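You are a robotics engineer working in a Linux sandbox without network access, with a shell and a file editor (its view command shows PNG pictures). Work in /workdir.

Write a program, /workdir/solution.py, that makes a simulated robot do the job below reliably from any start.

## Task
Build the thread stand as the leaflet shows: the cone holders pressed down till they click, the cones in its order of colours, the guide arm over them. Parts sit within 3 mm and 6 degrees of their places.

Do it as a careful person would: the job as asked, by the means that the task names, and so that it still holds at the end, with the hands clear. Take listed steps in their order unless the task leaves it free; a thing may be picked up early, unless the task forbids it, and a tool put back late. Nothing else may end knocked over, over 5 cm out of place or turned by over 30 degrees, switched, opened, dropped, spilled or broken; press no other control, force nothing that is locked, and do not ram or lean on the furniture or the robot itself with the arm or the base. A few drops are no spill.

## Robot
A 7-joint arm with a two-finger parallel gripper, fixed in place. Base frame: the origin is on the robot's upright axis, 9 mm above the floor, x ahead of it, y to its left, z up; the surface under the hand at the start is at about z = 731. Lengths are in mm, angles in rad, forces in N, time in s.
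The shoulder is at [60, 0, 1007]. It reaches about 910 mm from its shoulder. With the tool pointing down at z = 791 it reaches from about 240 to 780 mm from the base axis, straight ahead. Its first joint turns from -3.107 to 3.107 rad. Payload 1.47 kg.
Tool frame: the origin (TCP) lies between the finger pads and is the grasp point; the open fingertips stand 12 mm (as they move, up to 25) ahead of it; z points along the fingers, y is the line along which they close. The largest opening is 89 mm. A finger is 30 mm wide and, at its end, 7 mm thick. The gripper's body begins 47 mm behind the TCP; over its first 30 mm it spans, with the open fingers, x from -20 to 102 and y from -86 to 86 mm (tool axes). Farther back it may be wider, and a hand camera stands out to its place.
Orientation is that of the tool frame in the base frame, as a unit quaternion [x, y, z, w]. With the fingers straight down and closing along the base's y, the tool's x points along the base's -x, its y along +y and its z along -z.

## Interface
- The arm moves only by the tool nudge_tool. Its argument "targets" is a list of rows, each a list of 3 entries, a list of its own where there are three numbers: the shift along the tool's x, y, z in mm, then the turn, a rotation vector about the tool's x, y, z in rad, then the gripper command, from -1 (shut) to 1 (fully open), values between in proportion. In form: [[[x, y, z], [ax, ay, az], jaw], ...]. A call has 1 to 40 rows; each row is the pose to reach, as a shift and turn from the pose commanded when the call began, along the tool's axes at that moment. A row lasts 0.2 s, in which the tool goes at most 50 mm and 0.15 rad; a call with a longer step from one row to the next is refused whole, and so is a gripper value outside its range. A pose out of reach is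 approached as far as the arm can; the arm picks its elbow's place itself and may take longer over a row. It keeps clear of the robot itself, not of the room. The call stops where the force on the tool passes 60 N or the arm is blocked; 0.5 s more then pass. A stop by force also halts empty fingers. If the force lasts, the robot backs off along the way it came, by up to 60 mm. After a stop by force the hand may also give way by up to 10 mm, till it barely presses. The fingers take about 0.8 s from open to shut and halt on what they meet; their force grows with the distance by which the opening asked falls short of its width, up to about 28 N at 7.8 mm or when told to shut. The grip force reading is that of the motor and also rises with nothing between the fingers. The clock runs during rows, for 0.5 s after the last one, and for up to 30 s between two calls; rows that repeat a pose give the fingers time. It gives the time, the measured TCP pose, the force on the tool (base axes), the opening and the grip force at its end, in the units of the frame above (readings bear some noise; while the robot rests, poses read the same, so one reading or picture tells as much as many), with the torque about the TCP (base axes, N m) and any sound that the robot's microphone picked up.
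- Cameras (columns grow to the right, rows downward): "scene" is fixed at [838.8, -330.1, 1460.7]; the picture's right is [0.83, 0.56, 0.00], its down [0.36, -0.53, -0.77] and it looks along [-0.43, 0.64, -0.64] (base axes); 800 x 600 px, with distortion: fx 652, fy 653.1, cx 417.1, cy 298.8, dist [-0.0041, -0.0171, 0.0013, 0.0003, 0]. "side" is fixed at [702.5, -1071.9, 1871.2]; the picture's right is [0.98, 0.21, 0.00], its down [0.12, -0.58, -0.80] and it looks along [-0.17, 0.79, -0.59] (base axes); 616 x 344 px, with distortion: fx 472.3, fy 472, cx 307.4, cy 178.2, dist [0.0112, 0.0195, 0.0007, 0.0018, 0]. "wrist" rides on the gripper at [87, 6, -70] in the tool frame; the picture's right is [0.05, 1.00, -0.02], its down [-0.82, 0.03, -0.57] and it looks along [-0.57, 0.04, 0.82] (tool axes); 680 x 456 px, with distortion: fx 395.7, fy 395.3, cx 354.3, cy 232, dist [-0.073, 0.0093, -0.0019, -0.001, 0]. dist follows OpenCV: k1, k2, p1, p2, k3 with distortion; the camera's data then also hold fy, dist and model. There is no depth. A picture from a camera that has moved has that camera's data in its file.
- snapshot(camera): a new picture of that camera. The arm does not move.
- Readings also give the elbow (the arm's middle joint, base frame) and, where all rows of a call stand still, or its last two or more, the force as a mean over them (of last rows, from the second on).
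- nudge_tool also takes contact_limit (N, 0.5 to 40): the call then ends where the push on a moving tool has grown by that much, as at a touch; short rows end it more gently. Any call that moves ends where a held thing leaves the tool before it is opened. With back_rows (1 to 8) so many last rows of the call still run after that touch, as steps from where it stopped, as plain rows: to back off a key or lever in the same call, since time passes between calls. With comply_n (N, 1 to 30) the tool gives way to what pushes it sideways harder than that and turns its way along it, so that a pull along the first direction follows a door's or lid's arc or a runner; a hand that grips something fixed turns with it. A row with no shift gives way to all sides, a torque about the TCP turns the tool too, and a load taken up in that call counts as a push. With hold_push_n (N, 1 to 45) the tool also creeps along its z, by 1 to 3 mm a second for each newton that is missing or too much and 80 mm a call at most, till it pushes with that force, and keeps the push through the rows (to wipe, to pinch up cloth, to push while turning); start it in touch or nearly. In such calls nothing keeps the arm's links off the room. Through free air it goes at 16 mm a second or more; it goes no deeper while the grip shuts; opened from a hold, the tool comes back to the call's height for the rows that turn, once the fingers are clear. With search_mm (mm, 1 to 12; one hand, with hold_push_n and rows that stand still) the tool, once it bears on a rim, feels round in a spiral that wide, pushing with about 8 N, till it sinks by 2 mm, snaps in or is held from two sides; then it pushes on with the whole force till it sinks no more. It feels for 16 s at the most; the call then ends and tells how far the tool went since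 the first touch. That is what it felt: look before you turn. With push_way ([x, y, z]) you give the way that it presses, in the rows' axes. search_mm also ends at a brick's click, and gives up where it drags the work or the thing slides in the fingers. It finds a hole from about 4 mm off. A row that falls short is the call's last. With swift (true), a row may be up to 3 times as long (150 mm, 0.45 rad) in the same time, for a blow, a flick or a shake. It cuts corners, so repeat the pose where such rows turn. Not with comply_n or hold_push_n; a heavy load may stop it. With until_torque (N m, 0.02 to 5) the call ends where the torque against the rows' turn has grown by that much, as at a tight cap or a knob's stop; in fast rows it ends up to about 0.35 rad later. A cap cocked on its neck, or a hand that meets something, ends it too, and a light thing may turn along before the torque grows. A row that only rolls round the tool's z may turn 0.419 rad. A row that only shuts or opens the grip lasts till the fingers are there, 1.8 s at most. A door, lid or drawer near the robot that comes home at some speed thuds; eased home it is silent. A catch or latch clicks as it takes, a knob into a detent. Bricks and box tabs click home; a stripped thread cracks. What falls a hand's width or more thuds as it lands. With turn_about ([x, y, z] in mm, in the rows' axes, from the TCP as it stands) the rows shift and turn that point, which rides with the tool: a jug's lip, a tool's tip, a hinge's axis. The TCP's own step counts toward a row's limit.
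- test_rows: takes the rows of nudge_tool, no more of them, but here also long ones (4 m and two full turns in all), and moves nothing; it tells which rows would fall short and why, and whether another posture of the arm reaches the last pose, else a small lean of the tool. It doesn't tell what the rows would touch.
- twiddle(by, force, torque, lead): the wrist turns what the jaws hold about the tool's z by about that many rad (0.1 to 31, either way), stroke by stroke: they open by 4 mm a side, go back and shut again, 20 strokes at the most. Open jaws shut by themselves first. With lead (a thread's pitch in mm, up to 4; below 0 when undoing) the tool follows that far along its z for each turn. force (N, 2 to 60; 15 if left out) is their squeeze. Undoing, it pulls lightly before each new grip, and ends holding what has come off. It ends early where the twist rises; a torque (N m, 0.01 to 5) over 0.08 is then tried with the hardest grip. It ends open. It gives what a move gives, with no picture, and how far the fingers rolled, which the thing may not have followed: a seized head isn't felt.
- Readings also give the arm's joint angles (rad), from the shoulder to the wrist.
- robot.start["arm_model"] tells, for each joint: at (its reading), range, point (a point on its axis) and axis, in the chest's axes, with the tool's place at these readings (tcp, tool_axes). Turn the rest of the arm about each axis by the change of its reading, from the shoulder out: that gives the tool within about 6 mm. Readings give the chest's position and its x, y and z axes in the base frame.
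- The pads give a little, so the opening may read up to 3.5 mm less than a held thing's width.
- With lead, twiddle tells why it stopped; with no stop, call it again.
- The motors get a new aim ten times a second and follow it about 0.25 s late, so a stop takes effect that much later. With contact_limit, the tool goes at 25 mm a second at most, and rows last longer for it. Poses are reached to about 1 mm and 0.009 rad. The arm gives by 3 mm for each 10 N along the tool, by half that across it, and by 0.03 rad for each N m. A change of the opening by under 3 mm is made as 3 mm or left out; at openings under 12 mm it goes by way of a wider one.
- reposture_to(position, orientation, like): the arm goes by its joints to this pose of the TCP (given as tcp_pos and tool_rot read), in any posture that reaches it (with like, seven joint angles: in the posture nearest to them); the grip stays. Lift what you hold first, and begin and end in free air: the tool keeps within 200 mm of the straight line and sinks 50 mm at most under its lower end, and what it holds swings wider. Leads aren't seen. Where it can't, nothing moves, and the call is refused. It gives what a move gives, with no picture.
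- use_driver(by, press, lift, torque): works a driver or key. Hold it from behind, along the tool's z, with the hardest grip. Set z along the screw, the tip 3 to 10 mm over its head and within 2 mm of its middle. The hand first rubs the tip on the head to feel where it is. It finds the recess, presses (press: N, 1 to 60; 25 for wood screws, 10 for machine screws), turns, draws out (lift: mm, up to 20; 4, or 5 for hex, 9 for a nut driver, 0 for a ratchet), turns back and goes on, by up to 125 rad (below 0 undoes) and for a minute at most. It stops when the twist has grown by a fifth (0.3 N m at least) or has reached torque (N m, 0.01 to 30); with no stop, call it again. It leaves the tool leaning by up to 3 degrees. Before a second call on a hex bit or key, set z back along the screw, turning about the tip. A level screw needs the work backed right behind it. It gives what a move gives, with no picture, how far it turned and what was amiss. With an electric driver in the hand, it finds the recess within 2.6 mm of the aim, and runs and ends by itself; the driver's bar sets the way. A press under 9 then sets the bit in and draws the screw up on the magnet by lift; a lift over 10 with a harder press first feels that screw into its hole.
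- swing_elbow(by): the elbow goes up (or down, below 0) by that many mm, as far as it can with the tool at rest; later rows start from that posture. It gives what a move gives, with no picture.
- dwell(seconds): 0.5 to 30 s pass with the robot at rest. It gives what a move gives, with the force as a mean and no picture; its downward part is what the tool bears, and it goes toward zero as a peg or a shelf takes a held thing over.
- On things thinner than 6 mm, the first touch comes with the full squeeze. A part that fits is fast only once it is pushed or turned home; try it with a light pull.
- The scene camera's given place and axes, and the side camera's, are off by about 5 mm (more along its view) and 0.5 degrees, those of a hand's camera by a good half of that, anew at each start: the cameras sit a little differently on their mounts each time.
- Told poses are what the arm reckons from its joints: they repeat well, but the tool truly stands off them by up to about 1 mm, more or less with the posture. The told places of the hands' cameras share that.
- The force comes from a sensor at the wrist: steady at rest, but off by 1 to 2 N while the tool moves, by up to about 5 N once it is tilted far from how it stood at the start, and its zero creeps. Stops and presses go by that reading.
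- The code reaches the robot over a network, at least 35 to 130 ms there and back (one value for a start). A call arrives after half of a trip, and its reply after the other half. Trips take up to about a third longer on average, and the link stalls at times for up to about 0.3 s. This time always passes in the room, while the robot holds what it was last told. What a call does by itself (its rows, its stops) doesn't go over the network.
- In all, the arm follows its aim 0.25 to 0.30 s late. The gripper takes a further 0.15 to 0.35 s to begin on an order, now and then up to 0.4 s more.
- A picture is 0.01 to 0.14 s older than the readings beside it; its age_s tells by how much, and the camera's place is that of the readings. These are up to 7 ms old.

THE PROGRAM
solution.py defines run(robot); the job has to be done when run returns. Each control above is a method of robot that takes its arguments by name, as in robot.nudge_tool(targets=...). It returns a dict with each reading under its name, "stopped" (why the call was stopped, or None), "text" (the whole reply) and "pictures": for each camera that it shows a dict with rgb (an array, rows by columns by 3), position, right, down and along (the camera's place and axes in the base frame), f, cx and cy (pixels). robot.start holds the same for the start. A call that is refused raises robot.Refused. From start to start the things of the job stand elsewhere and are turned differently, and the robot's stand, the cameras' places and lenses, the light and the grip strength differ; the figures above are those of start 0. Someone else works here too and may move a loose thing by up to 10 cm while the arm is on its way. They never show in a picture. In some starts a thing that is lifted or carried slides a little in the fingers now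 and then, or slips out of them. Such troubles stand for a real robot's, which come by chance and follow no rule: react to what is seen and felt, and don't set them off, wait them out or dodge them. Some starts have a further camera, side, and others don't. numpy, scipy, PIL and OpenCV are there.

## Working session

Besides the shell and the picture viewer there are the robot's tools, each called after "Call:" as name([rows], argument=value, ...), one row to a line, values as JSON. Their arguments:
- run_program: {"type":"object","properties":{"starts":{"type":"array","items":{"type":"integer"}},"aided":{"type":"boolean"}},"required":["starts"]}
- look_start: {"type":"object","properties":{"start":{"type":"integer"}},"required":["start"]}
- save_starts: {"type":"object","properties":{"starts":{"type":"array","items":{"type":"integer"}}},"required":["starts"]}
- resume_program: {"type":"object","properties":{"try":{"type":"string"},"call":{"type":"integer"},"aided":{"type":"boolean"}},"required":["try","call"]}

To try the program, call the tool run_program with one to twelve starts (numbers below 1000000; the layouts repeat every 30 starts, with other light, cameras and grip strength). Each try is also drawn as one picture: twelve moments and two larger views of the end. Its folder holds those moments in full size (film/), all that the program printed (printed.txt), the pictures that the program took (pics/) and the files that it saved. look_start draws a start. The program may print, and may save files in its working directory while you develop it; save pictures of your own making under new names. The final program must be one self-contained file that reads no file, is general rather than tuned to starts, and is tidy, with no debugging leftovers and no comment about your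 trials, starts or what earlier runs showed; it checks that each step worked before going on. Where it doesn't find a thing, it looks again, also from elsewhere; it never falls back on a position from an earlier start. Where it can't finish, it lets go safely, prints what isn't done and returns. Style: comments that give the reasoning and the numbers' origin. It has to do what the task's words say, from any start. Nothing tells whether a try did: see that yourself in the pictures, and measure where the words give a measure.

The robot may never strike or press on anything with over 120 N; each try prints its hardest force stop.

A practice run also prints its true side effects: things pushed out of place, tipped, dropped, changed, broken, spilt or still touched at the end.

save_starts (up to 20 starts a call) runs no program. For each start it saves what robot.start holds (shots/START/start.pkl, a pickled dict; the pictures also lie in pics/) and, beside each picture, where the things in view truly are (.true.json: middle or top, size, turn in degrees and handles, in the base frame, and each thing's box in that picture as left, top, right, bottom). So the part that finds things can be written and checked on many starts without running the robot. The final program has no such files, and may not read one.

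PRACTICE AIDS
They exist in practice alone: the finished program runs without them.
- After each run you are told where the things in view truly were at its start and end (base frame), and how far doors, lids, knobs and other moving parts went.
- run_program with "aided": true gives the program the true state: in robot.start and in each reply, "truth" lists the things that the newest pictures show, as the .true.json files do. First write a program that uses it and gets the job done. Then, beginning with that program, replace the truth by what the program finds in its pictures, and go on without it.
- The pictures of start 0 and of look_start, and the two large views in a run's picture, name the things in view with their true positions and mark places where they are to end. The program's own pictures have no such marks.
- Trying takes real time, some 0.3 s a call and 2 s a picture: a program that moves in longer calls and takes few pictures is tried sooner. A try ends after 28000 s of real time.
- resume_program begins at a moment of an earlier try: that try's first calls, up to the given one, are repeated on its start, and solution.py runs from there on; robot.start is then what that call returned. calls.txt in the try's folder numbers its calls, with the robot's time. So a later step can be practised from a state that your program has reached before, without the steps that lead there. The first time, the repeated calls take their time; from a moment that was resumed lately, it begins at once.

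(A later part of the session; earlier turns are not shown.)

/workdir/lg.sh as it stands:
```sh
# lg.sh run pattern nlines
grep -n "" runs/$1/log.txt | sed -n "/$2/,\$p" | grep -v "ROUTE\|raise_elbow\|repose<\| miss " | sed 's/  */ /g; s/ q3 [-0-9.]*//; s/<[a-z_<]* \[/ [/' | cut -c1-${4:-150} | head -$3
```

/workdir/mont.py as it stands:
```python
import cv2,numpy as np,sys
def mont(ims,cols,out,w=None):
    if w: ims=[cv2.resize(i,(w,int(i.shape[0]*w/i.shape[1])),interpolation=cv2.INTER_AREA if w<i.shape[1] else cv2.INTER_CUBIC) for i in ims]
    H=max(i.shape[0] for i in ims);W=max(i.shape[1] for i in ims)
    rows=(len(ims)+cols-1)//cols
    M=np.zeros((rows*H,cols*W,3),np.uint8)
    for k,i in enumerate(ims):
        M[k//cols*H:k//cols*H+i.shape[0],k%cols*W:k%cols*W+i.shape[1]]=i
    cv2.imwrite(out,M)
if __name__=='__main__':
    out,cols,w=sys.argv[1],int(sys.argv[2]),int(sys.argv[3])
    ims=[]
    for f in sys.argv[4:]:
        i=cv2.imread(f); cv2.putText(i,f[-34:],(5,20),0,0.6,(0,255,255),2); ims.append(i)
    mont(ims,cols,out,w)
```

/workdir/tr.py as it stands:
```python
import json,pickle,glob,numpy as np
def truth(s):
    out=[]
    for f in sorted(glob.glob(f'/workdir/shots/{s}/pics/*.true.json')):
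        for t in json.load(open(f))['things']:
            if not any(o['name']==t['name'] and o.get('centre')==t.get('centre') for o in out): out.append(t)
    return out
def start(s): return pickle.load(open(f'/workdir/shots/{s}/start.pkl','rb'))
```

View /workdir/v/a.png

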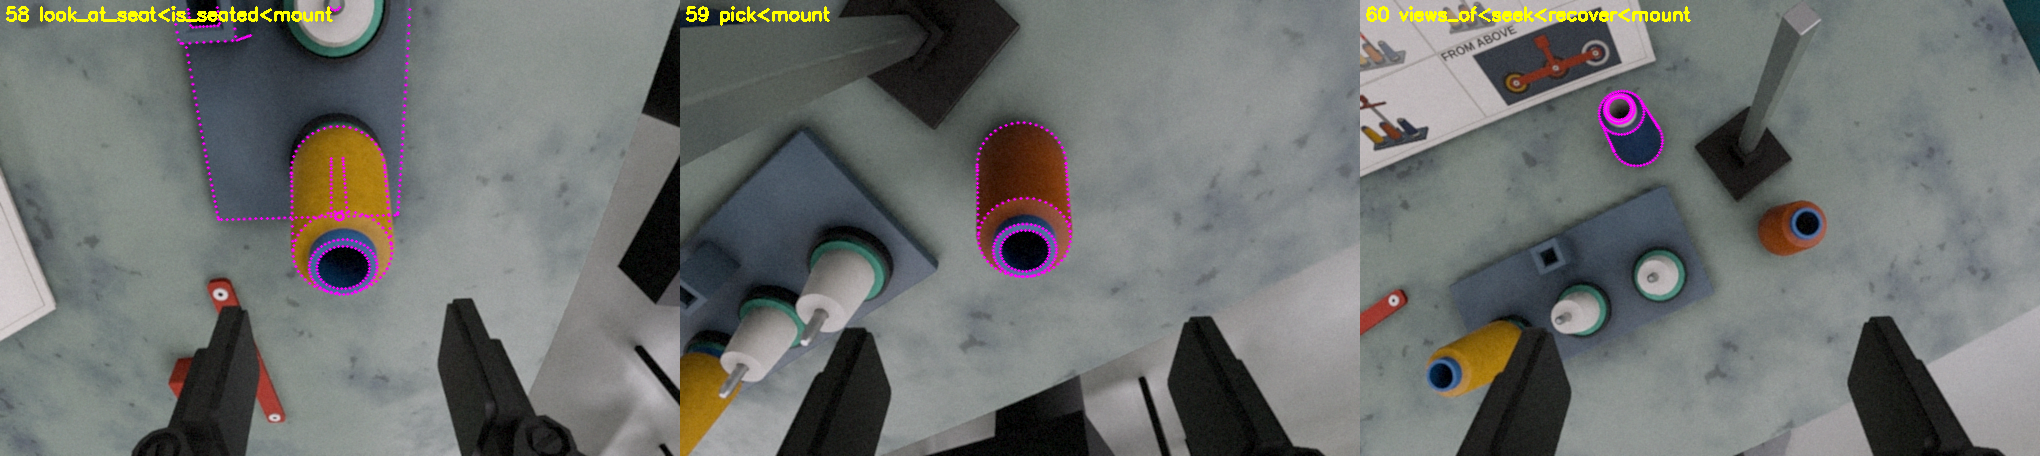

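```bash
cd /workdir; cat src/10_view.py | sed -n 60,146p; sed -n '/^class Body/,$p' src/20_shape.py; cat off.py
```

```text
        return Pose(self(other.p), self.R @ other.R)

    def __call__(self, points):
        return np.asarray(points, float) @ self.R.T + self.p

    def inverse(self):
        return Pose(-self.p @ self.R, self.R.T)

    def shifted(self, by):
        return Pose(self.p + by, self.R)

    def turned(self, R, pivot):
        return Pose(pivot + R @ (self.p - pivot), R @ self.R)

    def at_height(self, z):
        return Pose([self.p[0], self.p[1], z], self.R)

    @property
    def yaw(self):
        return bearing(self.R[:, 0])

    @property
    def tilt(self):
        return np.arccos(np.clip(self.R[2, 2], -1, 1))


# ---------------------------------------------------------------- pictures

def told_pose(picture):
    axes = np.column_stack([picture[k] for k in ("right", "down", "along")])
    return Pose(picture["position"], turn(turn_of(axes)))


class View:
    """A picture of the wrist camera, with the camera's place."""

    def __init__(self, picture, tool, opening, mount):
        self.rgb, self.tool, self.opening = picture["rgb"], tool, opening
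        self.size = np.array(self.rgb.shape[1::-1])
        self.focal = np.array([picture["f"], picture.get("fy", picture["f"])])
        self.centre = np.array([picture["cx"], picture["cy"]])
        self.dist = np.array(picture.get("dist", np.zeros(5)), float)
        self.told = told_pose(picture)
        self.remount(mount)
        # The square root evens out the contrast of edges on dark and on bright parts.
        self.tone = cv2.GaussianBlur(np.sqrt(self.rgb.astype(np.float32) + 4), (0, 0), 0.7)
        self.slopes, self.paint = {}, {}

    def remount(self, mount):
        """Correct the told place by the camera's shift and turn on its bracket."""
        self.camera = self.told @ Pose(mount[:3], turn(mount[3:6]))

    def project(self, points):
        c = (np.asarray(points, float) - self.camera.p) @ self.camera.R
        # Clipped because the distortion polynomial folds back far outside the picture.
        xy = np.clip(c[..., :2] / np.maximum(c[..., 2:], 1.0), -1.4, 1.4)
        x, y = xy[..., 0], xy[..., 1]
        k1, k2, p1, p2, k3 = self.dist
        r = x * x + y * y
        g = 1 + r * (k1 + r * (k2 + r * k3))
        bent = np.stack([x * g + 2 * p1 * x * y + p2 * (r + 2 * x * x),
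                         y * g + 2 * p2 * x * y + p1 * (r + 2 * y * y)], -1)
        return bent * self.focal + self.centre

    def rays(self, pixels):
        """Lines of sight in the camera's own axes."""
        flat = ((np.asarray(pixels, float) - self.centre) / self.focal).reshape(-1, 1, 2)
        xy = cv2.undistortPoints(flat, np.eye(3), self.dist).reshape(-1, 2)
        return np.column_stack([xy, np.ones(len(xy))])

    def hit(self, rays, z):
        """Where these lines of sight reach the height z."""
        way = rays @ self.camera.R.T
        return self.camera.p + way * ((z - self.camera.p[2]) / np.minimum(way[:, 2:], -1e-3))

    def inside(self, pixels, margin=3):
        return np.all((pixels > margin) & (pixels < self.size - 1 - margin), axis=-1)


def sample(image, pixels):
    """The image's values at an array of pixels of any shape; 0 outside the picture."""
    flat = pixels.reshape(-1, 2).astype(np.float32)
    grid = np.pad(flat, ((0, 1024 - len(flat) % 1024), (0, 0))).reshape(-1, 1024, 2)
    values = cv2.remap(image, grid, None, cv2.INTER_LINEAR).reshape((-1,) + image.shape[2:])
    return values[:len(flat)].reshape(pixels.shape[:-1] + image.shape[2:])


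class Body:
    """A shape at a pose, in a size of its own."""

    def __init__(self, kind, pose, scale=1.0, shape=None):
        self.kind, self.pose, self.scale = kind, pose, scale
        self.shape = shape or SHAPES[kind]

    def moved(self, pose):
        return Body(self.kind, pose, self.scale, self.shape)

    def world(self, points):
        return self.pose(np.asarray(points, float) * self.scale)

    def own(self, points):
        return self.pose.inverse()(points) / self.scale

    def hides(self, points, eye, grow):
        return self.shape.hides(self.own(points), self.own(eye), grow)

    def distance(self, points):
        return self.shape.distance(self.own(points)) * self.scale

    def corners(self):
        return self.world(np.vstack(self.shape.corners))

    def middle(self):
        own = np.vstack(self.shape.corners)
        return self.world((own.min(axis=0) + own.max(axis=0)) / 2)

    def edges_in(self, view, others=()):
        """The edge points (own frame) that this picture can show."""
        eye = self.own(view.camera.p)
        edges = self.shape.outline(eye)
        edges = edges[view.inside(view.project(self.world(edges[:, :3])), 5)]
        edges = edges[~self.shape.hides(edges[:, :3], eye)]
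        # Counted as a little more shut, the pads don't pass for the edges of what they hold.
        for other in [fingers(view.tool, max(view.opening - 3, 0)), *others]:
            edges = edges[~other.hides(self.world(edges[:, :3]), view.camera.p, 1.0)]
        return edges

    def trace(self, view, edges):
        """The pixels of these edge points and the edges' directions in the picture."""
        pixels = view.project(self.world(edges[:, :3]))
        return pixels, unit(view.project(self.world(edges[:, :3] + 0.1 * edges[:, 3:])) - pixels)

    def silhouette(self, view):
        mask = np.zeros(view.rgb.shape[:2], np.uint8)
        for corners in self.shape.corners:
            hull = cv2.convexHull(np.round(8 * view.project(self.world(corners))).astype(np.int32))
            cv2.fillConvexPoly(mask, hull, 1, shift=3)
        return mask


def tip_ahead(opening):
    """How far the fingertips stand ahead of the TCP. They swing on links 55 mm long, which
    gives the stated 12 mm when open and 25 mm at the most."""
    return np.sqrt(55.0 ** 2 - (opening / 2 - 9) ** 2) - 30.0


@functools.lru_cache(maxsize=None)
def finger_shape(opening):
    half, tip, shape = opening / 2, tip_ahead(opening), Shape()
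    for thick, z0, z1 in ((8, tip - 12, tip), (14, tip - 38, tip - 12), (33, tip - 68, tip - 38)):
        shape.box(-15.5, 15.5, half, half + thick, z0, z1)
        shape.box(-15.5, 15.5, -half - thick, -half, z0, z1)
    return shape


def fingers(tool, opening):
    return Body("fingers", tool, shape=finger_shape(round(opening)))


def contrast_across(view, pixels, along, reach):
    """Edge strength at half-pixel steps across each edge, averaged over 5 px along it."""
    across = along[:, ::-1] * [1, -1]
    steps = np.arange(-reach - 1, reach + 1.01, 0.5)
    grid = (pixels[:, None, None] + steps[:, None, None] * across[:, None, None]
            + np.array([-2.0, 0.0, 2.0])[:, None] * along[:, None, None])
    profile = sample(view.tone, np.clip(grid, 0, view.size - 1)).mean(axis=2)
    return steps[1:-1], across, norm(profile[:, 2:] - profile[:, :-2])


def match_edges(body, view, others, reach):
    """For each visible edge point: the nearest clear edge of the picture, and its weight."""
    edges = body.edges_in(view, others)
    if len(edges) == 0:
        return edges, np.zeros((0, 2)), np.zeros((0, 2)), np.zeros(0)
    pixels, along = body.trace(view, edges)
    steps, across, strength = contrast_across(view, pixels, along, reach)
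    a, b, c = strength[:, :-2], strength[:, 1:-1], strength[:, 2:]
    merit = (b >= a) * (b > c) * b / (b + 0.6) * np.exp(-0.5 * (steps[1:-1] / (0.8 * reach)) ** 2)
    best = merit.argmax(axis=1)
    a, b, c, merit = (v[np.arange(len(best)), best] for v in (a, b, c, merit))
    offset = steps[1:-1][best] + np.clip(0.25 * (a - c) / np.minimum(a + c - 2 * b, -1e-6), -1, 1)
    # Grain alone gives a strength of about 0.1; from 0.5 on an edge counts fully.
    weight = (merit > 0) * np.clip((b - 0.12) / 0.38, 0, 1)
    return edges, pixels + offset[:, None] * across, across, weight


import glob,sys,time,pickle
LOG=lambda *a: print(*[round(float(x),3) if isinstance(x,float) else x for x in a]); REC=lambda *a: None
for f in sorted(glob.glob('/workdir/src/*.py')): exec(compile(open(f).read(),f,'exec'))
from tr import *
from mont import mont
np.set_printoptions(precision=2,suppress=True,linewidth=200)
def load(run,idx=None,mount=None):
    P=pickle.load(open(f'/workdir/runs/{run}/views.pkl','rb'));V=[]
    for i in (range(len(P)) if idx is None else idx):
        if i>=len(P):break
        p=dict(P[i]);p['rgb']=cv2.imdecode(p['rgb'],1)
        v=View(p,Pose(p['p'],p['R']),p['opening'],P[-1]['mount'] if mount is None else mount);v.tag=p['tag'];v.n=i%len(P)
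        v.bodies=[Body(k,Pose(a,R),s) for k,a,R,s in p['bodies']];V.append(v)
    return V
def draw(v,bodies=None,k=1,gam=0.8):
    im=cv2.resize((255*(v.rgb[...,::-1]/255.)**gam).astype(np.uint8),None,fx=k,fy=k,interpolation=cv2.INTER_CUBIC)
    for b in (v.bodies if bodies is None else bodies):
        for q in (b.trace(v,b.edges_in(v))[0]+.5)*k-.5: cv2.circle(im,tuple(int(x) for x in np.round(q*8)),7,(255,0,255),-1,16,3)
    cv2.putText(im,f'{v.n} {v.tag[:30]}',(5,20),0,0.6,(0,255,255),2)
    return im
class FakeRobot:
    def __init__(s,st): s.start=start(st)
def painted(V,st):
    c=start(st)['pictures']['scene'];m=c['position']+c['along']*(740-c['position'][2])/c['along'][2]
    t=bench_tint(V[:5],m)
    for v in V:v.paint=paints(v,t)
    return V
if __name__=='__main__':
    V=load(sys.argv[1],eval(sys.argv[2]));mont([draw(v) for v in V],int(sys.argv[3]),'/workdir/v/a.png',int(sys.argv[4]))
```

```bash
cd /workdir; grep -n "silhouette" src/*.py; sed -n '/def hides/,/def distance/p' src/20_shape.py | head -40; sh lg.sh 037_start139 "===== holder 1" 110 170 | grep -v "anew fit"
```

```text
src/20_shape.py:137:    def silhouette(self, view):
src/30_parts.py:125:    """Slide the body over the bench to where its silhouette is fullest of its paint and the
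src/30_parts.py:158:    hidden = cv2.dilate(np.max([b.silhouette(view) for b in
src/30_parts.py:180:        # A second slide, now that the silhouette is drawn from the right viewpoint.
src/50_bench.py:14:        free = 1 - cv2.dilate(fingers(view.tool, view.opening).silhouette(view), np.ones((9, 9)))
src/50_bench.py:41:    # The silhouette fits both ways round; the edges of pins and socket tell which is right.
src/50_bench.py:70:    """How much of the body's visible silhouette has its paint; None if little of it shows."""
src/50_bench.py:73:    whole = body.silhouette(view) > 0
src/50_bench.py:74:    shown = whole & (fingers(view.tool, view.opening).silhouette(view) == 0)
src/50_bench.py:77:            shown &= other.silhouette(view) == 0
src/50_bench.py:306:        mask = body.silhouette(view)
    def hides(self, points, eye, grow=-0.4):
        """Which points lie behind the shape. Shrunk a little, it spares its own front edges."""
        hidden = np.zeros(len(points), bool)
        for planes in self.solids:
            gap = planes[:, 3] + grow - points @ planes[:, :3].T
            rate = (eye - points) @ planes[:, :3].T
            when = gap / np.where(np.abs(rate) < 1e-9, 1e-9, rate)
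            enter = np.where(rate <= -1e-9, when, 0).max(axis=1)
            leave = np.where(rate > -1e-9, when, 1).min(axis=1)
            hidden |= enter < leave
        return hidden

    def distance(self, points):
    def hides(self, points, eye, grow):
        return self.shape.hides(self.own(points), self.own(eye), grow)

    def distance(self, points):
481:===== holder 1
482:PRINT cone holder: it lies where the hand can't take it
483: 513.4 grip [579.2 70.9 898.5] F [ 0.4 -0.2 0. ] op 88.4 0.1/-0.0 1284 
484: 515.3 glide [579.7 70.9 933.4] F [ 0.2 -0.2 0.1] op 88.4 0.1/-0.0 1289 
486: 517.9 glide [ 454.4 64.6 1066.7] F [ 0.5 -0.2 0. ] op 88.4 0.0/-0.1 1251 
487: VIEW 62 views_of<seek<recover<mount
489: 520.6 glide [ 589.8 -22.9 1067.6] F [0.5 0. 0. ] op 88.4 0.2/-0.0 1304 
490: VIEW 63 views_of<seek<recover<mount
492: 523.2 glide [ 589.3 156. 1067.4] F [ 0.5 -0.5 0. ] op 88.4 0.2/0.0 1301 
493: VIEW 64 views_of<seek<recover<mount
494: share navy [0.7245885341106518, 0.56246911156845, 0.6601590213486312]
503:ANEW holder None
505: 534.3 glide [ 589.5 156.2 1135.3] F [ 0.4 -0.3 0. ] op 88.4 0.0/0.0 1300 
507: VIEW 65 overview<seek<recover<mount
509: VIEW 66 overview<seek<recover<mount
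511: VIEW 67 overview<seek<recover<mount
513: VIEW 68 overview<seek<recover<mount
515: VIEW 69 overview<seek<recover<mount
516: share gold [0.5582637146980531, 0.65293274470738, None, None, None]
517: share navy [0.6983846620768576, 0.6066241774719425, 0.5854204504173922, 0.8258190839621029, None]
529:ANEW holder None
530:PRINT cone holder: no picture shows it
531: 555.2 grip [ 296.2 442.7 1280. ] F [ 0.4 -0.5 -0.2] op 88.4 0.1/0.0 1303 
532: 557.1 glide [ 296.4 442.1 1315. ] F [ 0.3 -0.5 -0.3] op 88.4 0.1/0.0 1305 
535: 560.0 glide [ 304.3 326.8 1067.2] F [ 0.5 -0.7 -0.2] op 88.4 0.0/-0.0 1263 
536: VIEW 70 views_of<seek<recover<mount
538: 562.6 glide [ 342.6 487.2 1067.1] F [ 0.2 -0.5 -0.3] op 88.4 0.1/-0.0 1294 
539: VIEW 71 views_of<seek<recover<mount
541: 565.3 glide [ 188.9 420. 1067.5] F [ 0.5 -0.5 -0.3] op 88.4 0.1/0.1 1284 
542: VIEW 72 views_of<seek<recover<mount
543:ANEW holder None
545: 567.4 glide [ 188.6 419.5 1136. ] F [ 0.3 -0.7 -0.4] op 88.4 0.0/0.1 1282 
547: VIEW 73 overview<seek<recover<mount
549: VIEW 74 overview<seek<recover<mount
551: VIEW 75 overview<seek<recover<mount
553: VIEW 76 overview<seek<recover<mount
555: VIEW 77 overview<seek<recover<mount
556: share gold [0.5239681338596162, 0.7123912387872096, None, None, None]
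557: share navy [0.6381127583828234, 0.474513307961718, 0.5990445214371842, None, None]
570:ANEW holder None
571:PRINT cone holder: no picture shows it
572: 589.6 grip [ 217.7 569.9 1280.1] F [ 0.4 -0.7 -0.3] op 88.4 0.1/-0.0 1292 
573: 591.5 glide [ 217.6 569.8 1315.1] F [ 0.7 -0.6 -0.5] op 88.4 0.0/-0.0 1284 
575: 594.3 glide [ 306.9 533.5 1066.7] F [ 0.5 -0.6 -0.1] op 88.4 0.1/0.0 1297 
576: VIEW 78 views_of<seek<recover<mount
578: 597.0 glide [ 152.6 619.9 1067.2] F [ 0.3 -0.5 -0.1] op 88.4 0.1/-0.0 1277 
579: VIEW 79 views_of<seek<recover<mount
581: 599.6 glide [ 167. 456.5 1066.9] F [ 0.2 -0.6 -0.5] op 88.4 0.2/0.1 1289 
582: VIEW 80 views_of<seek<recover<mount
583:ANEW holder None
585: 601.9 glide [ 167. 456.1 1136. ] F [ 0.3 -0.5 -0.3] op 88.4 0.1/0.0 1286 
587: VIEW 81 overview<seek<recover<mount
589: VIEW 82 overview<seek<recover<mount
591: VIEW 83 overview<seek<recover<mount
593: VIEW 84 overview<seek<recover<mount
595: VIEW 85 overview<seek<recover<mount
600:ANEW holder None
601:PRINT cone holder: no picture shows it
602: 621.4 grip [ 354.5 341.9 1279.9] F [ 0.5 -0.5 -0.3] op 88.4 0.0/0.0 1299 
603: 623.3 glide [ 354.1 341.8 1314.9] F [ 0.4 -0.4 -0.4] op 88.4 0.1/0.0 1301 
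606: 626.2 glide [ 418.9 366. 1067.1] F [ 0.3 -0.1 -0.2] op 88.4 0.1/0.0 1304 
608: VIEW 86 views_of<seek<recover<mount
610: 628.8 glide [ 248.3 350.9 1067.1] F [ 0.4 -0.4 -0.3] op 88.4 0.2/0.1 1266 
611: VIEW 87 views_of<seek<recover<mount
613: 631.3 glide [ 328.7 227.3 1067.4] F [ 0.3 -0.3 -0.3] op 88.4 0.1/0.0 1216 
614: VIEW 88 views_of<seek<recover<mount
615:ANEW holder None
617: 633.3 glide [ 329.2 226.8 1136.3] F [ 0.3 -0.3 -0.1] op 88.4 0.1/-0.0 1221 
619: VIEW 89 overview<seek<recover<mount
621: VIEW 90 overview<seek<recover<mount
623: VIEW 91 overview<seek<recover<mount
625: VIEW 92 overview<seek<recover<mount
627: VIEW 93 overview<seek<recover<mount
628: share gold [0.5679809947808584, 0.6532392669142338, 0.9330044565974055, None, None]
629: share navy [0.6968787088956665, 0.6094591365597113, 0.5894923327796172, 0.8350413950244386, None]
```

```bash
cd /workdir; cat src/70_plan.py
```

```text
# ---------------------------------------------------------------- planning

# For each part: the height at which it is held, its width there, and how far below that point
# the fingers reach. Tall parts are held above their centre of mass, so that they hang straight.
GRIP = {"dish": (5.2, 57.4, 4.0), "cushion": (4.8, 49.8, 3.3), "holder": (25.0, 34.6, 9.0),
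        "guide": (19.0, 23.0, 11.0), "mast": (220.0, 12.8, 16.0),
        **dict.fromkeys(CONES, (72.0, 44.7, 12.0))}
# Leaning outwards gives the reach for far parts; past -0.55 the camera would touch the bench.
LEANS = (0.0, 0.15, -0.15, 0.3, -0.3, 0.45, -0.45, -0.55, 0.6, 0.75, 0.9, 1.0, 1.1)
AWKWARD = 20.0      # the cost of a pose that may turn the wrist over; more than any lean's
Grasp = collections.namedtuple("Grasp", "cost tool opening")
OVER_ALL = 135.0    # 20 mm above the tallest cones, wherever someone may have put them


def grip_point(part):
    # A fallen mast is taken nearer its middle, or its weight would swing it in the fingers.
    return part.world([0, 0, 155 if part.shape is SHAPES["fallen mast"] else GRIP[part.kind][0]])


def grip_width(part):
    return GRIP[part.kind][1] * part.scale


def spins_of(kind):
    """The turns about its own axis that leave a part as it was."""
    return [about_z(a) for a in np.arange(0, 6.28, SYMMETRY.get(kind, np.pi / 12))]


class Planner:
    """Chooses grasps, ways of setting down and routes that the arm can reach and has room for."""

    def __init__(self, arm, scene):
        self.arm, self.scene = arm, scene

    def lowest(self, tool):
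        """The height of the lowest point of the hand and of what it holds."""
        bodies, held = [self.arm.hand(tool, 30)], self.scene.held
        if held:
            bodies.append(held.moved(tool @ held.pose))
        return min(b.corners()[:, 2].min() for b in bodies)

    def raised(self, tool, height):
        """The pose lifted till its lowest point is this high over the bench, within reach."""
        tool = tool.shifted(max(0, self.scene.floor + height - self.lowest(tool)) * UP)
        while self.arm.posture(tool)[0] < 5 and self.arm.radius(tool.p) > 300:
            tool = tool.shifted(-5 * level(self.arm.azimuth(tool.p)))
        return tool

    def route(self, goal, least_height, step):
        """Up, round and down, at the lowest height at which the way is clear by 30 mm."""
        arm, scene, points = self.arm, self.scene, self.scene.obstacles()

        def room(tool):
            return arm.room(tool, arm.opening if scene.held else WIDE_OPEN, points, scene.floor,
                            scene.held)

        routes, enough = [], min(30, max(room(goal) - 2, 15))
        # A load is carried round the mast rather than high over it.
        middle = (arm.radius(arm.aim.p) + arm.radius(goal.p)) / 2
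        detours = [d for d in (60, 120, 180) if scene.held and middle - d > 330
                   and norm((goal.p - arm.aim.p)[:2]) > d]
        for height, inward in itertools.product(np.arange(least_height, 380, 25), [0] + detours):
            a, b = self.raised(arm.aim, height), self.raised(goal, height)
            across = [a] + [self.raised(tool, height) for tool in arm.arc(a, b, 0.9 * step, inward)]
            routes.append((min(map(room, across)), across + [goal]))
            if routes[-1][0] > enough:
                break
        LOG("ROUTE", height, inward, max(r[0] for r in routes))
        return max(routes, key=lambda route: route[0])[1]

    def headings(self, part):
        """The sides from which level fingers close on the part squarely."""
        if part.kind in SYMMETRY:
            normals = [side * axis for axis in part.pose.R.T[:2] for side in (1, -1)]
            most_level = min(abs(n[2]) for n in normals)
            return [bearing(n) + np.pi / 2 for n in normals if abs(n[2]) < most_level + 0.2]
        if np.sin(part.pose.tilt) > 0.1:
            return bearing(part.pose.R[:, 2]) + np.array([0, np.pi])
        return self.arm.azimuth(part.pose.p) + np.arange(24) * np.pi / 12

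    def grasp_pose(self, part, heading, lean):
        """The tool's pose with the grip point well inside the pads' lowest corner."""
        point, R, side = grip_point(part), hand_axes(heading, lean), 1 if lean >= 0 else -1
        depth = min(GRIP[part.kind][2] * part.scale, point[2] - self.scene.floor - 1.2)
        inset = min(15.0, 0.3 * max(depth, 1) / max(np.tan(abs(lean)), 1e-3))
        corner = point - depth * UP - side * inset * level(heading)
        return Pose(corner - R @ [-15.0 * side, 0, tip_ahead(grip_width(part))], R)

    def square_grasps(self, part):
        """(tool, opening, width) for all leans and all sides that meet the part squarely."""
        width = grip_width(part)
        for lean, heading in itertools.product(LEANS, self.headings(part)):
            yield self.grasp_pose(part, heading, lean), min(width + 18, WIDE_OPEN), width

    def askew(self, part):
        """Poses of the tool for a lying part: askew, canted round its axis, elsewhere along it."""
        axis, point = part.pose.R[:, 2], grip_point(part)
        variants = (lattice([0], span(0.6, 0.3), [0]) if HEIGHT[part.kind] < 35 else
                    lattice(span(1.5, 0.3), (0, 0.3, -0.3), [0]) if part.kind == "holder" else
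                    lattice(span(0.6, 0.3), (0, 0.3, -0.3), (0, -25, 15, -50)))
        for lean, heading, (skew, cant, along) in itertools.product(
                (0, 0.3, -0.3), self.headings(part), variants):
            tool = self.grasp_pose(part, heading + skew, lean)
            yield tool.turned(turn(cant * axis), point).shifted(along * axis)

    def tipped(self, part):
        """Poses of the tool that are tipped as the part is, from all sides, also less deep."""
        axis, point = part.pose.R[:, 2] * np.sign(part.pose.R[2, 2]), grip_point(part)
        tip = turn_of(shortest_turn(UP, axis))
        for rise, share, lean, heading in itertools.product(
                (0, 3), (1, 0.6), (0, 0.3, -0.3), np.arange(24) * np.pi / 12):
            tool = self.grasp_pose(part, heading, lean)
            yield tool.turned(turn(share * tip), point).shifted(rise * axis)

    def tight_grasps(self, part):
        """(tool, opening, width) for a part that is hemmed in, with the fingers barely open."""
        skin = part.world(np.vstack(part.shape.skin))
        for tool in self.tipped(part) if abs(part.pose.R[2, 2]) > 0.7 else self.askew(part):
            x, y, z = tool.inverse()(skin).T
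            width = 2 * np.abs(y[(np.abs(x) < 18) & (z < 30)]).max(initial=0)
            if 0 < width < WIDE_OPEN - 7:
                sunk = self.scene.floor + 1.2 - fingers(tool, width + 7).corners()[:, 2].min()
                yield tool.shifted(max(sunk, 0) * UP), width + 7, width

    @staticmethod
    def in_hand(part, tool):
        """The part in the tool's frame, once the fingers have centred and squared it."""
        R, across = tool.R.T @ part.pose.R, np.array([0.0, -1.0, 0.0])
        if part.kind == "guide" or abs(R[1, 2]) > 0.7:
            normal = max((side * axis for axis in R.T for side in (1, -1)), key=across.dot)
            R = shortest_turn(normal, across) @ R
        else:
            axis = unit(R[:, 2] * [1, 0, 1])
            R = np.column_stack([np.cross(across, axis), across, axis])
        point = tool.inverse()(grip_point(part)) * [1, 0, 1]
        return part.moved(Pose(point - grip_point(part.moved(Pose(R=R))), R))

    def grasp(self, part, goals, *gone):
        """The best grasp from which the part can be put at one of the goals; its cost is infinite
        if there is none. The bodies in gone are no obstacles."""
        arm, points = self.arm, self.scene.obstacles(part, *gone)
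        with_it = points
        if part.shape is SHAPES["fallen mast"]:     # its far ends may be in the hand's way
            skin = part.world(np.vstack(part.shape.skin))
            with_it = np.vstack([points, skin[norm(skin - grip_point(part)) > 70]])
        best, hemmed_in = Grasp(np.inf, None, None), True
        for ways in (self.square_grasps, self.tight_grasps):
            options = [(self.strain(way[0]), *way) for way in ways(part)]
            for cost, tool, opening, width in sorted(options, key=lambda option: option[0]):
                if cost > best.cost:
                    break
                if not (arm.reaches(tool) and arm.reaches(tool.shifted(50 * UP))):
                    continue
                # What the part lies on is below the fingertips, and no obstacle.
                above = with_it[with_it[:, 2] > self.lowest(tool) - 0.5]
                room = arm.room(tool, opening, above, self.scene.floor)
                # Nor may the fingers catch anything as they shut; foam gives to 0.6 of its width.
                near = above[norm(above - tool.p) < 90]
                for gap in np.linspace(opening, width * (0.6 if part.kind == "cushion" else 1), 4):
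                    room = fingers(tool, gap).distance(near).min(initial=room)
                hemmed_in &= room < 2 or cost > AWKWARD
                cost += 0.3 * max(0, 15 - room)
                setting = (room >= 2 and cost < best.cost
                           and self.setting(self.in_hand(part, tool), goals, points))
                if setting and cost + AWKWARD * arm.awkward(setting[0]) < best.cost:
                    best = Grasp(cost + AWKWARD * arm.awkward(setting[0]), tool, opening)
            if not hemmed_in:
                break
        return best

    def rake(self, part):
        """(tool, opening, shift) for drawing a hemmed-in part into the open, with the fingertips
        astride its top; None if there is no room even for that."""
        arm, scene, points = self.arm, self.scene, self.scene.obstacles(part)
        heights, opening = part.corners()[:, 2], 0.65 * grip_width(part)
        beside, shifts = points[points[:, 2] > heights.min() + 3], []
        for shift in (40 * level(a) for a in np.arange(16) * np.pi / 8):
            gaps = [part.distance(beside - t * shift).min() for t in np.linspace(0, 1, 6)]
            if min(gaps) > min(gaps[0], 0) - 1 and within(scene.top, part.middle() + shift) > 40:
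                shifts.append((gaps[-1], shift))
        tools = [self.grasp_pose(part, heading, lean).shifted(part.middle() - grip_point(part))
                 for lean in LEANS[:7] for heading in self.headings(part)]
        for _, shift in sorted(shifts, key=lambda pair: -pair[0]):
            for tool in sorted(tools, key=self.strain):
                # On a round part the tips come to rest an eighth of its width below its top.
                tool = tool.shifted((heights.max() - grip_width(part) / 8 - self.lowest(tool)) * UP)
                if all(arm.reaches(t) and arm.room(t, opening, beside, scene.floor) > 3
                       for t in (tool, tool.shifted(shift / 2), tool.shifted(shift))):
                    return tool, opening, shift
        return None

    def strain(self, tool):
        """A cost for leaning and rolling the hand."""
        lean, roll = np.arccos(np.clip(-tool.R[2, 2], -1, 1)), self.arm.coordinates(tool)[5]
        return 6 * lean + 0.5 * abs(roll) + AWKWARD * self.arm.awkward(tool)

    def setting(self, held, goals, points, spare=1.0):
        """(tool, drop) for the first goal that the held part can be put at. Flat parts may be let
        go some way up their pin, which is longer than the fingers."""
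        arm, opening = self.arm, grip_width(held) + 12
        pairs = [(goal @ held.pose.inverse(), goal) for goal in goals]
        pairs = [pair for pair in pairs if pair[0].R[2, 2] < 0.3 - 0.25 * spare]
        for tool, goal in sorted(pairs, key=lambda pair: arm.awkward(pair[0])):
            if all(arm.reaches(tool.shifted(z * UP), spare) for z in (0, 50 + 50 * spare)):
                on_edge = HEIGHT[held.kind] < 35 and goal.tilt > 1
                on_pin = HEIGHT[held.kind] < 20 and goal.p[2] > self.scene.floor + 12
                for drop in range(0, 19 if on_edge else 40 if on_pin else 1, 3):
                    room = arm.room(tool.shifted(drop * UP), opening, points, self.scene.floor)
                    if room > 4 * spare:
                        return tool, drop
        return None

    def seat_goals(self, kind, slot):
        """The part's seat in all its turns; first those with the fingers clear of its row."""
        seat = self.scene.seat(kind, slot)
        return [seat @ Pose(R=R) for R in sorted(spins_of(kind), key=lambda R: -R[0, 0])]

    def free_spots(self, part, count=5):
        """Roomy places on the bench, in easy reach and near the part."""
        arm, scene = self.arm, self.scene
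        spots = np.array([arm.place(r, arm.azimuth(scene.base.pose.p) + a, scene.floor)
                          for r, a in lattice(np.arange(380, 720, 30), span(1.3, 0.05))])
        free = cKDTree(scene.obstacles(part)[:, :2]).query(spots[:, :2])[0]
        free = np.minimum(free, [within(scene.top, spot) - 20 for spot in spots])
        need = norm((part.corners() - part.middle())[:, :2]).max() + 15
        merit = np.minimum(free, need + 70) - 0.1 * norm(spots - part.middle()) - 1e3 * (free < need)
        chosen = []
        for _ in range(count):
            chosen.append(spots[merit.argmax()])
            merit[norm(spots - chosen[-1]) < 100] -= 500
        return chosen

    def bench_goals(self, part, turns):
        """The part at the free spots, in each of these turns from the robot's point of view."""
        goals = []
        for spot, R in itertools.product(self.free_spots(part), turns):
            body = part.moved(Pose(R=about_z(self.arm.azimuth(spot)) @ R))
            goals.append(laid(body.moved(body.pose.shifted(spot - body.middle())), spot[2]).pose)
        return goals

    def stopovers(self, part, onward=None):
        """Goals on the bench for a part that can't go straight on to the onward goals, as
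        (cost of the detour, goals), the most useful first."""
        spins = sorted(spins_of("dish"), key=lambda R: -R[0, 0])
        if part.kind == "guide":
            spins = [R @ about_z(-np.pi / 2) for R in spins]
        if part.shape is not SHAPES["fallen mast"]:
            yield 12, self.bench_goals(part, spins)
        if HEIGHT[part.kind] < 35:
            # Let go on its edge 18 degrees past upright, it falls right side up.
            sides = (0,) if part.kind == "guide" else (np.pi / 2, -np.pi / 2)
            tilts = (1.25, np.pi - 1.25) if part.kind == "cushion" else (1.25,)
            yield 14, self.bench_goals(part, [R @ turn(tilt * level(a))
                                              for R in spins for a in sides for tilt in tilts])
        else:
            # Lying the right way, with room behind it, it can be taken with a strong lean.
            flat = turn([0, -np.pi / 2 - 0.1 * (part.kind != "mast"), 0])
            lying = self.bench_goals(part, [R @ flat for R in spins_of("dish")[::2]])
            handy = (goal for goal in lying
                     if onward and self.grasp(part.moved(goal), onward, part).cost < AWKWARD)
            for cost, goals in ((14, itertools.islice(handy, 6)), (60, lying)):
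                yield cost, [goal @ Pose(R=about_z(a)) for goal in goals for a in (0, np.pi)]
        yield 120, self.bench_goals(part, [R @ part.pose.R for R in spins])
```

```bash
cd /workdir; grep -n "PRINT\|=====" runs/037_start139/log.txt | head -30 | cut -c1-140; sh lg.sh 037_start139 "===== holder -1" 150 150 | grep -v "anew fit\|VIEW\|share" | head -90
```

```text
55:===== dish -1
86:===== dish 0
113:===== dish 1
141:===== cushion -1
182:===== cushion 0
220:===== cushion 1
260:===== holder -1
305:===== holder 0
321:PRINT cone holder: it slipped out of the fingers
387:PRINT cone holder: it slipped out of the fingers
481:===== holder 1
482:PRINT cone holder: it lies where the hand can't take it
530:PRINT cone holder: no picture shows it
571:PRINT cone holder: no picture shows it
601:PRINT cone holder: no picture shows it
644:PRINT cone holder: it lies where the hand can't take it
686:PRINT cone holder: no picture shows it
718:PRINT cone holder: no picture shows it
761:PRINT cone holder: it lies where the hand can't take it
799:PRINT cone holder: no picture shows it
829:PRINT cone holder: no picture shows it
868:PRINT cone holder: no picture shows it
906:PRINT cone holder: no picture shows it
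907:PRINT Stopped: no picture shows it. Not mounted: cone holder, gold cone, rust cone, navy cone, mast, guide arm.
260:===== holder -1
262: 300.8 glide [432.4 -88.1 897.5] F [ 0.1 -0.4 -0.2] op 88.8 0.0/-0.0 1304 
264:SIGHT holder [433.56 -88. 737.17] [ 0.87 -0.16 0. ] yaw 0.0 tilt 0.0 sup 0.754 col 0.785
265:GRASP holder [383.8 -0.23 778.48 0. 0. -0. ] 0.0 55.072
267: 303.0 glide [433.4 -88.4 820.4] F [ 0. -0.1 0.1] op 54.8 0.2/-0.0 1301 
268: 305.5 lower [432.8 -88.4 778.5] F [ 0. -0.2 0. ] op 54.8 0.0/0.0 1294 
270:SIGHT holder [434.29 -88.29 737.17] [ 0.73 -0.29 0. ] yaw 0.0 tilt 0.0 sup 0.743 col 0.906
271: 307.6 grip [432.9 -88.4 778.8] F [ 0.1 -0.3 0.3] op 37.2 25.0/0.0 1293 
272:GRIP 37.063 37.2 25.0
274: 314.6 glide [586. 165.4 897.1] F [ 0.2 -0.4 -0.5] op 37.2 24.6/-0.1 1265 
276:HELD [ 1.19 -0.33 41.78] [-0.26 0.37 0.15] [-0.1 0.47 -0. ] 0.756 0.756
277:BASE [-0.84 -0.02 0. ] -0.266 0.685
278: 316.9 glide [584.8 165.1 880.5] F [ 0.1 0. -0.3] op 37.2 24.8/-0.1 1262 
279: 319.6 lower [585.2 164.8 865.4] F [ 0.1 0. -0.5] op 37.2 24.9/-0.1 1260 
280: 322.0 lower [585.2 164.8 827.4] F [-3.2 -1.9 6.6] op 37.2 23.9/-0.1 1250 
282: 326.1 press_till_click [585.4 166.1 820.2] F [-13.1 -3.8 27.2] op 37.2 24.9/-0.1 1247 
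284:PRESS 4 [ 0.63 1.03 11.99] [-13.1 -3.8 27.2] 
285: 327.5 press_till_click [585.3 166.7 817.3] F [-14.1 -2.9 29.3] op 38.0 25.3/-0.1 1245 
287:PRESS 8 [0.53 1.63 9.09] [-14.1 -2.9 29.3] 
288: 329.0 press_till_click [585.1 166.4 804.8] F [-6.9 -0.4 14.8] op 37.6 24.8/-0.1 1242 
290:PRESS 12 [ 0.33 1.33 -3.41] [-6.9 -0.4 14.8] 
291: 330.5 press_till_click [585.4 166.2 801.1] F [-7.4 -1.2 15.2] op 37.6 24.6/-0.1 1241 
293:PRESS 16 [ 0.63 1.13 -7.11] [-7.4 -1.2 15.2] 
294: 331.9 press_till_click [585.3 166.2 797.8] F [-8.9 -1. 17.5] op 38.0 25.3/-0.1 1240 {'heard': 'snap'} 
296:PRESS 20 [ 0.53 1.13 -10.41] [-8.9 -1. 17.5] snap
297: 332.8 press_till_click [585.2 166.2 798.2] F [-1. 1.7 1.9] op 38.0 24.9/-0.1 1241 
299:OVER SEAT [ 0.43 1.13 -10.01] 0
300: 334.9 grip [585.2 166.2 798.8] F [ 0. -0.3 -0.1] op 50.0 0.2/-0.1 1241 
301: 337.1 glide [585. 165.2 896.5] F [ 0.1 -0.3 -0.4] op 50.0 0.1/-0.1 1266 
303:BASE [-0.06 -0.13 0. ] -0.109 0.64
304:PLACED holder [ 0.01 -0.2 -0.26] 0.778 0.551 0.894
305:===== holder 0
307: 345.6 glide [ 740.4 -405.5 905.1] F [ 0.1 -0.2 -0.1] op 88.8 0.1/-0.1 1139 
310:SIGHT holder [ 746.84 -406.18 737.17] [1.36 0.33 0. ] yaw 0.0 tilt 0.0 sup 0.751 col 0.827
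311:GRASP holder [795.01 -0.53 782.6 -0. 0.45 0. ] 2.7 55.072
313: 347.9 glide [ 743.7 -405.4 823.7] F [ 0.2 -0.3 -0.1] op 54.8 0.0/-0.1 1106 
314: 350.3 lower [ 743.8 -404.8 782.9] F [ 0. -0.3 0. ] op 54.8 0.1/-0.1 1086 
316:SIGHT holder [ 746.92 -406.07 737.17] [0.09 0.11 0. ] yaw 0.0 tilt 0.0 sup 0.705 col 0.781
317: 352.4 grip [ 743.9 -404.8 782.9] F [ 0.2 -0.2 0.3] op 35.6 25.1/-0.1 1086 
318:GRIP 37.127 35.6 25.1
320: 359.1 glide [ 596.5 -197.8 1045.3] F [-0.1 -0.2 -0.2] op 0.0 19.1/-0.2 1294 {'heard': 'thud'} stopped in row 24: the held thing left the tool; th
321:PRINT cone holder: it slipped out of the fingers
322: 361.2 grip [ 596.9 -197.6 1044.8] F [ 0. -0.1 0. ] op 49.2 0.1/-0.2 1294 {'heard': 'thud'} 
323: 363.1 glide [ 596.9 -197.8 1080. ] F [ 0.1 -0.4 -0.2] op 49.2 0.1/-0.2 1295 
325: 365.5 glide [ 640.3 -121.2 1067.6] F [ 0.2 -0.3 -0.3] op 88.8 0.0/-0.0 1293 
328: 368.1 glide [ 480.5 -151.4 1066.9] F [ 0.1 -0.5 0. ] op 88.8 0.0/0.1 1281 
331: 370.8 glide [ 571. -285.7 1067. ] F [ 0.2 -0.1 -0.1] op 88.8 0.0/0.0 1296 
346:ANEW holder None
348: 385.2 glide [ 571.3 -285.5 1136. ] F [0.2 0.1 0.2] op 88.8 0.1/0.0 1295 
371:ANEW holder None
373: 413.1 glide [ 770.1 -270.7 899.8] F [ 0.3 -0.1 -0.2] op 88.8 0.0/0.7 1135 
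376:SIGHT holder [ 776.94 -267.59 737.17] [1.08 1.02 0. ] yaw 0.0 tilt 0.0 sup 0.799 col 0.87
377:GRASP holder [763.17 -0.36 782.6 0.32 0.32 -0.79] 3.094 55.072
379: 415.4 glide [ 774. -269.2 823.6] F [ 0.4 -0.3 0.1] op 54.8 0.1/0.7 1107 
380: 417.8 lower [ 774.6 -268.8 782.4] F [ 0.4 -0.5 -0.1] op 54.8 0.0/0.8 1088 
382:SIGHT holder [ 776.92 -267.63 737.17] [-0.02 -0.04 0. ] yaw 0.0 tilt 0.0 sup 0.682 col 0.862
383: 419.9 grip [ 774.8 -268.8 782.8] F [ 0.6 -0.5 1.3] op 35.6 24.0/0.8 1089 
384:GRIP 37.103 35.6 24.0
386: 423.2 glide [ 769.4 -267.5 968.8] F [ 0.5 -0.4 -0.7] op 0.0 11.6/0.6 1141 {'heard': 'thud'} stopped in row 9: the held thing left the tool; the 
387:PRINT cone holder: it slipped out of the fingers
388: 425.4 grip [ 769.3 -267.6 969.1] F [ 0.4 -0.4 -0.3] op 48.8 0.1/0.6 1141 
389: 427.2 glide [ 764.7 -265.7 1004.2] F [ 0.5 -0.4 -0.2] op 48.8 0.0/0.6 1142 
391: 430.5 glide [ 664.6 -141.4 1067.3] F [ 0.2 0.1 -0.2] op 88.8 0.1/0.1 1295 
394: 433.0 glide [ 596.8 -278.5 1066.7] F [ 0.1 -0.1 -0.2] op 88.8 0.0/0.0 1300 
397: 435.4 glide [ 725.5 -261.1 1066.8] F [ 0.5 -0.2 -0.2] op 88.8 0.0/0.4 1174 
410:ANEW holder (array([ 781.56, -253.11, 758.81]), 0.0)
426:ANEW holder (array([1011.85, -27.96, 755.59]), 1.6707963267948966)
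428: 453.2 glide [ 776.3 -255.6 900.9] F [ 0.4 -0.2 0. ] op 88.8 0.1/0.8 1157 
430:SIGHT holder [ 781.72 -252.88 737.17] [0.16 0.23 0. ] yaw 0.0 tilt 0.0 sup 0.727 col 0.904
431:GRASP holder [760.9 -0.34 782.73 0.43 0.42 -0.79] 3.995 55.072
433: 455.5 glide [ 776.6 -255. 825. ] F [ 0.3 -0.1 -0.4] op 54.8 0.2/0.8 1130 
434: 458.0 lower [ 776.7 -254.8 782.2] F [ 0.4 -0.2 -0.5] op 54.8 0.0/0.9 1109 
436:SIGHT holder [ 781.75 -252.58 737.17] [0.03 0.3 0. ] yaw 0.0 tilt 0.0 sup 0.658 col 0.887
437: 460.6 grip [ 776.9 -254.6 782.7] F [ 0.4 -0.2 -0.5] op 36.0 24.8/0.9 1110 
438:GRIP 37.134 36.0 24.8
440: 468.7 glide [579.1 71.4 924.3] F [ 0.3 -0.2 -0.2] op 36.0 25.1/0.0 1287 
442: 470.4 glide [579.1 71.4 924.3] F [ 0.3 -0.3 -0.1] op 36.0 24.4/0.0 1287 
```

```bash
cd /workdir; grep -n "ANEW" runs/037_start139/log.txt | cut -c1-140; sed -n 319p runs/037_start139/log.txt; grep -n "MEASURE\|STANDING" runs/037_start139/log.txt | cut -c1-120; grep -n "VIEW" runs/037_start139/log.txt | sed -n 40,56p; python3 off.py 037_start139 "[0,1,2,3]" 2 680 2>&1 | tail -3
```

```text
346:ANEW holder None
371:ANEW holder None
410:ANEW holder (array([ 781.56, -253.11,  758.81]), 0.0)
426:ANEW holder (array([1011.85,  -27.96,  755.59]), 1.6707963267948966)
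503:ANEW holder None
529:ANEW holder None
543:ANEW holder None
570:ANEW holder None
583:ANEW holder None
600:ANEW holder None
615:ANEW holder None
643:ANEW holder (array([979.49, -35.27, 763.06]), 2.3074267253237437)
659:ANEW holder None
685:ANEW holder None
698:ANEW holder None
717:ANEW holder None
732:ANEW holder None
760:ANEW holder (array([971.48, -34.15, 755.59]), 1.6707963267948966)
773:ANEW holder None
798:ANEW holder None
811:ANEW holder None
828:ANEW holder None
841:ANEW holder None
867:ANEW holder None
880:ANEW holder None
905:ANEW holder None
ROUTE 260 180 22.241
13:STANDING [ 660.06 -173.36  732.04] [-9.25 27.19  8.18] 26.024 0.758
14:STANDING [ 660.06 -173.36  732.04] [-9.25 27.19  8.18] 26.024 0.758
29:MEASURE gold [ 555.04 -350.02  792.89] 0.861 0.817
30:MEASURE rust [ 782.16 -155.07  792.89] 0.957 0.806
31:MEASURE guide [708.95 479.16 753.14] 0.712 0.771
32:MEASURE rest [ 661.6  -201.04  755.76] 0.93 0.695
33:STANDING [ 654.09 -173.89  745.31] [-7.51 27.15  8.14] 25.446 0.769
34:STANDING [ 654.09 -173.89  745.31] [-7.51 27.15  8.14] 25.446 0.769
35:MEASURE navy [718.33  -9.23 792.89] 0.896 0.82
36:MEASURE cushion [528.02 449.76 742.31] 0.791 0.812
37:MEASURE cushion [442.04 238.94 742.31] 0.782 0.793
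38:MEASURE cushion [439.05 122.66 742.31] 0.759 0.84
39:MEASURE dish [553.99 293.87 742.8 ] 1.009 0.672
40:MEASURE dish [453.54 516.76 742.8 ] 1.004 0.677
41:MEASURE dish [744.77 177.09 742.8 ] 1.003 0.712
42:MEASURE holder [ 775.86 -268.61  758.81] 0.988 0.825
43:MEASURE holder [ 745.47 -406.51  758.81] 0.968 0.842
44:MEASURE holder [432.69 -87.84 758.81] 0.898 0.864
269:  VIEW 39 pick<mount
275:  VIEW 40 line_up<thread<insert<mount
302:  VIEW 41 look_at_seat<is_seated<mount
309:  VIEW 42 pick<mount
315:  VIEW 43 pick<mount
326:  VIEW 44 views_of<seek<recover<mount
329:  VIEW 45 views_of<seek<recover<mount
332:  VIEW 46 views_of<seek<recover<mount
350:  VIEW 47 overview<seek<recover<mount
352:  VIEW 48 overview<seek<recover<mount
354:  VIEW 49 overview<seek<recover<mount
356:  VIEW 50 overview<seek<recover<mount
358:  VIEW 51 overview<seek<recover<mount
375:  VIEW 52 pick<mount
381:  VIEW 53 pick<mount
392:  VIEW 54 views_of<seek<recover<mount
395:  VIEW 55 views_of<seek<recover<mount
```

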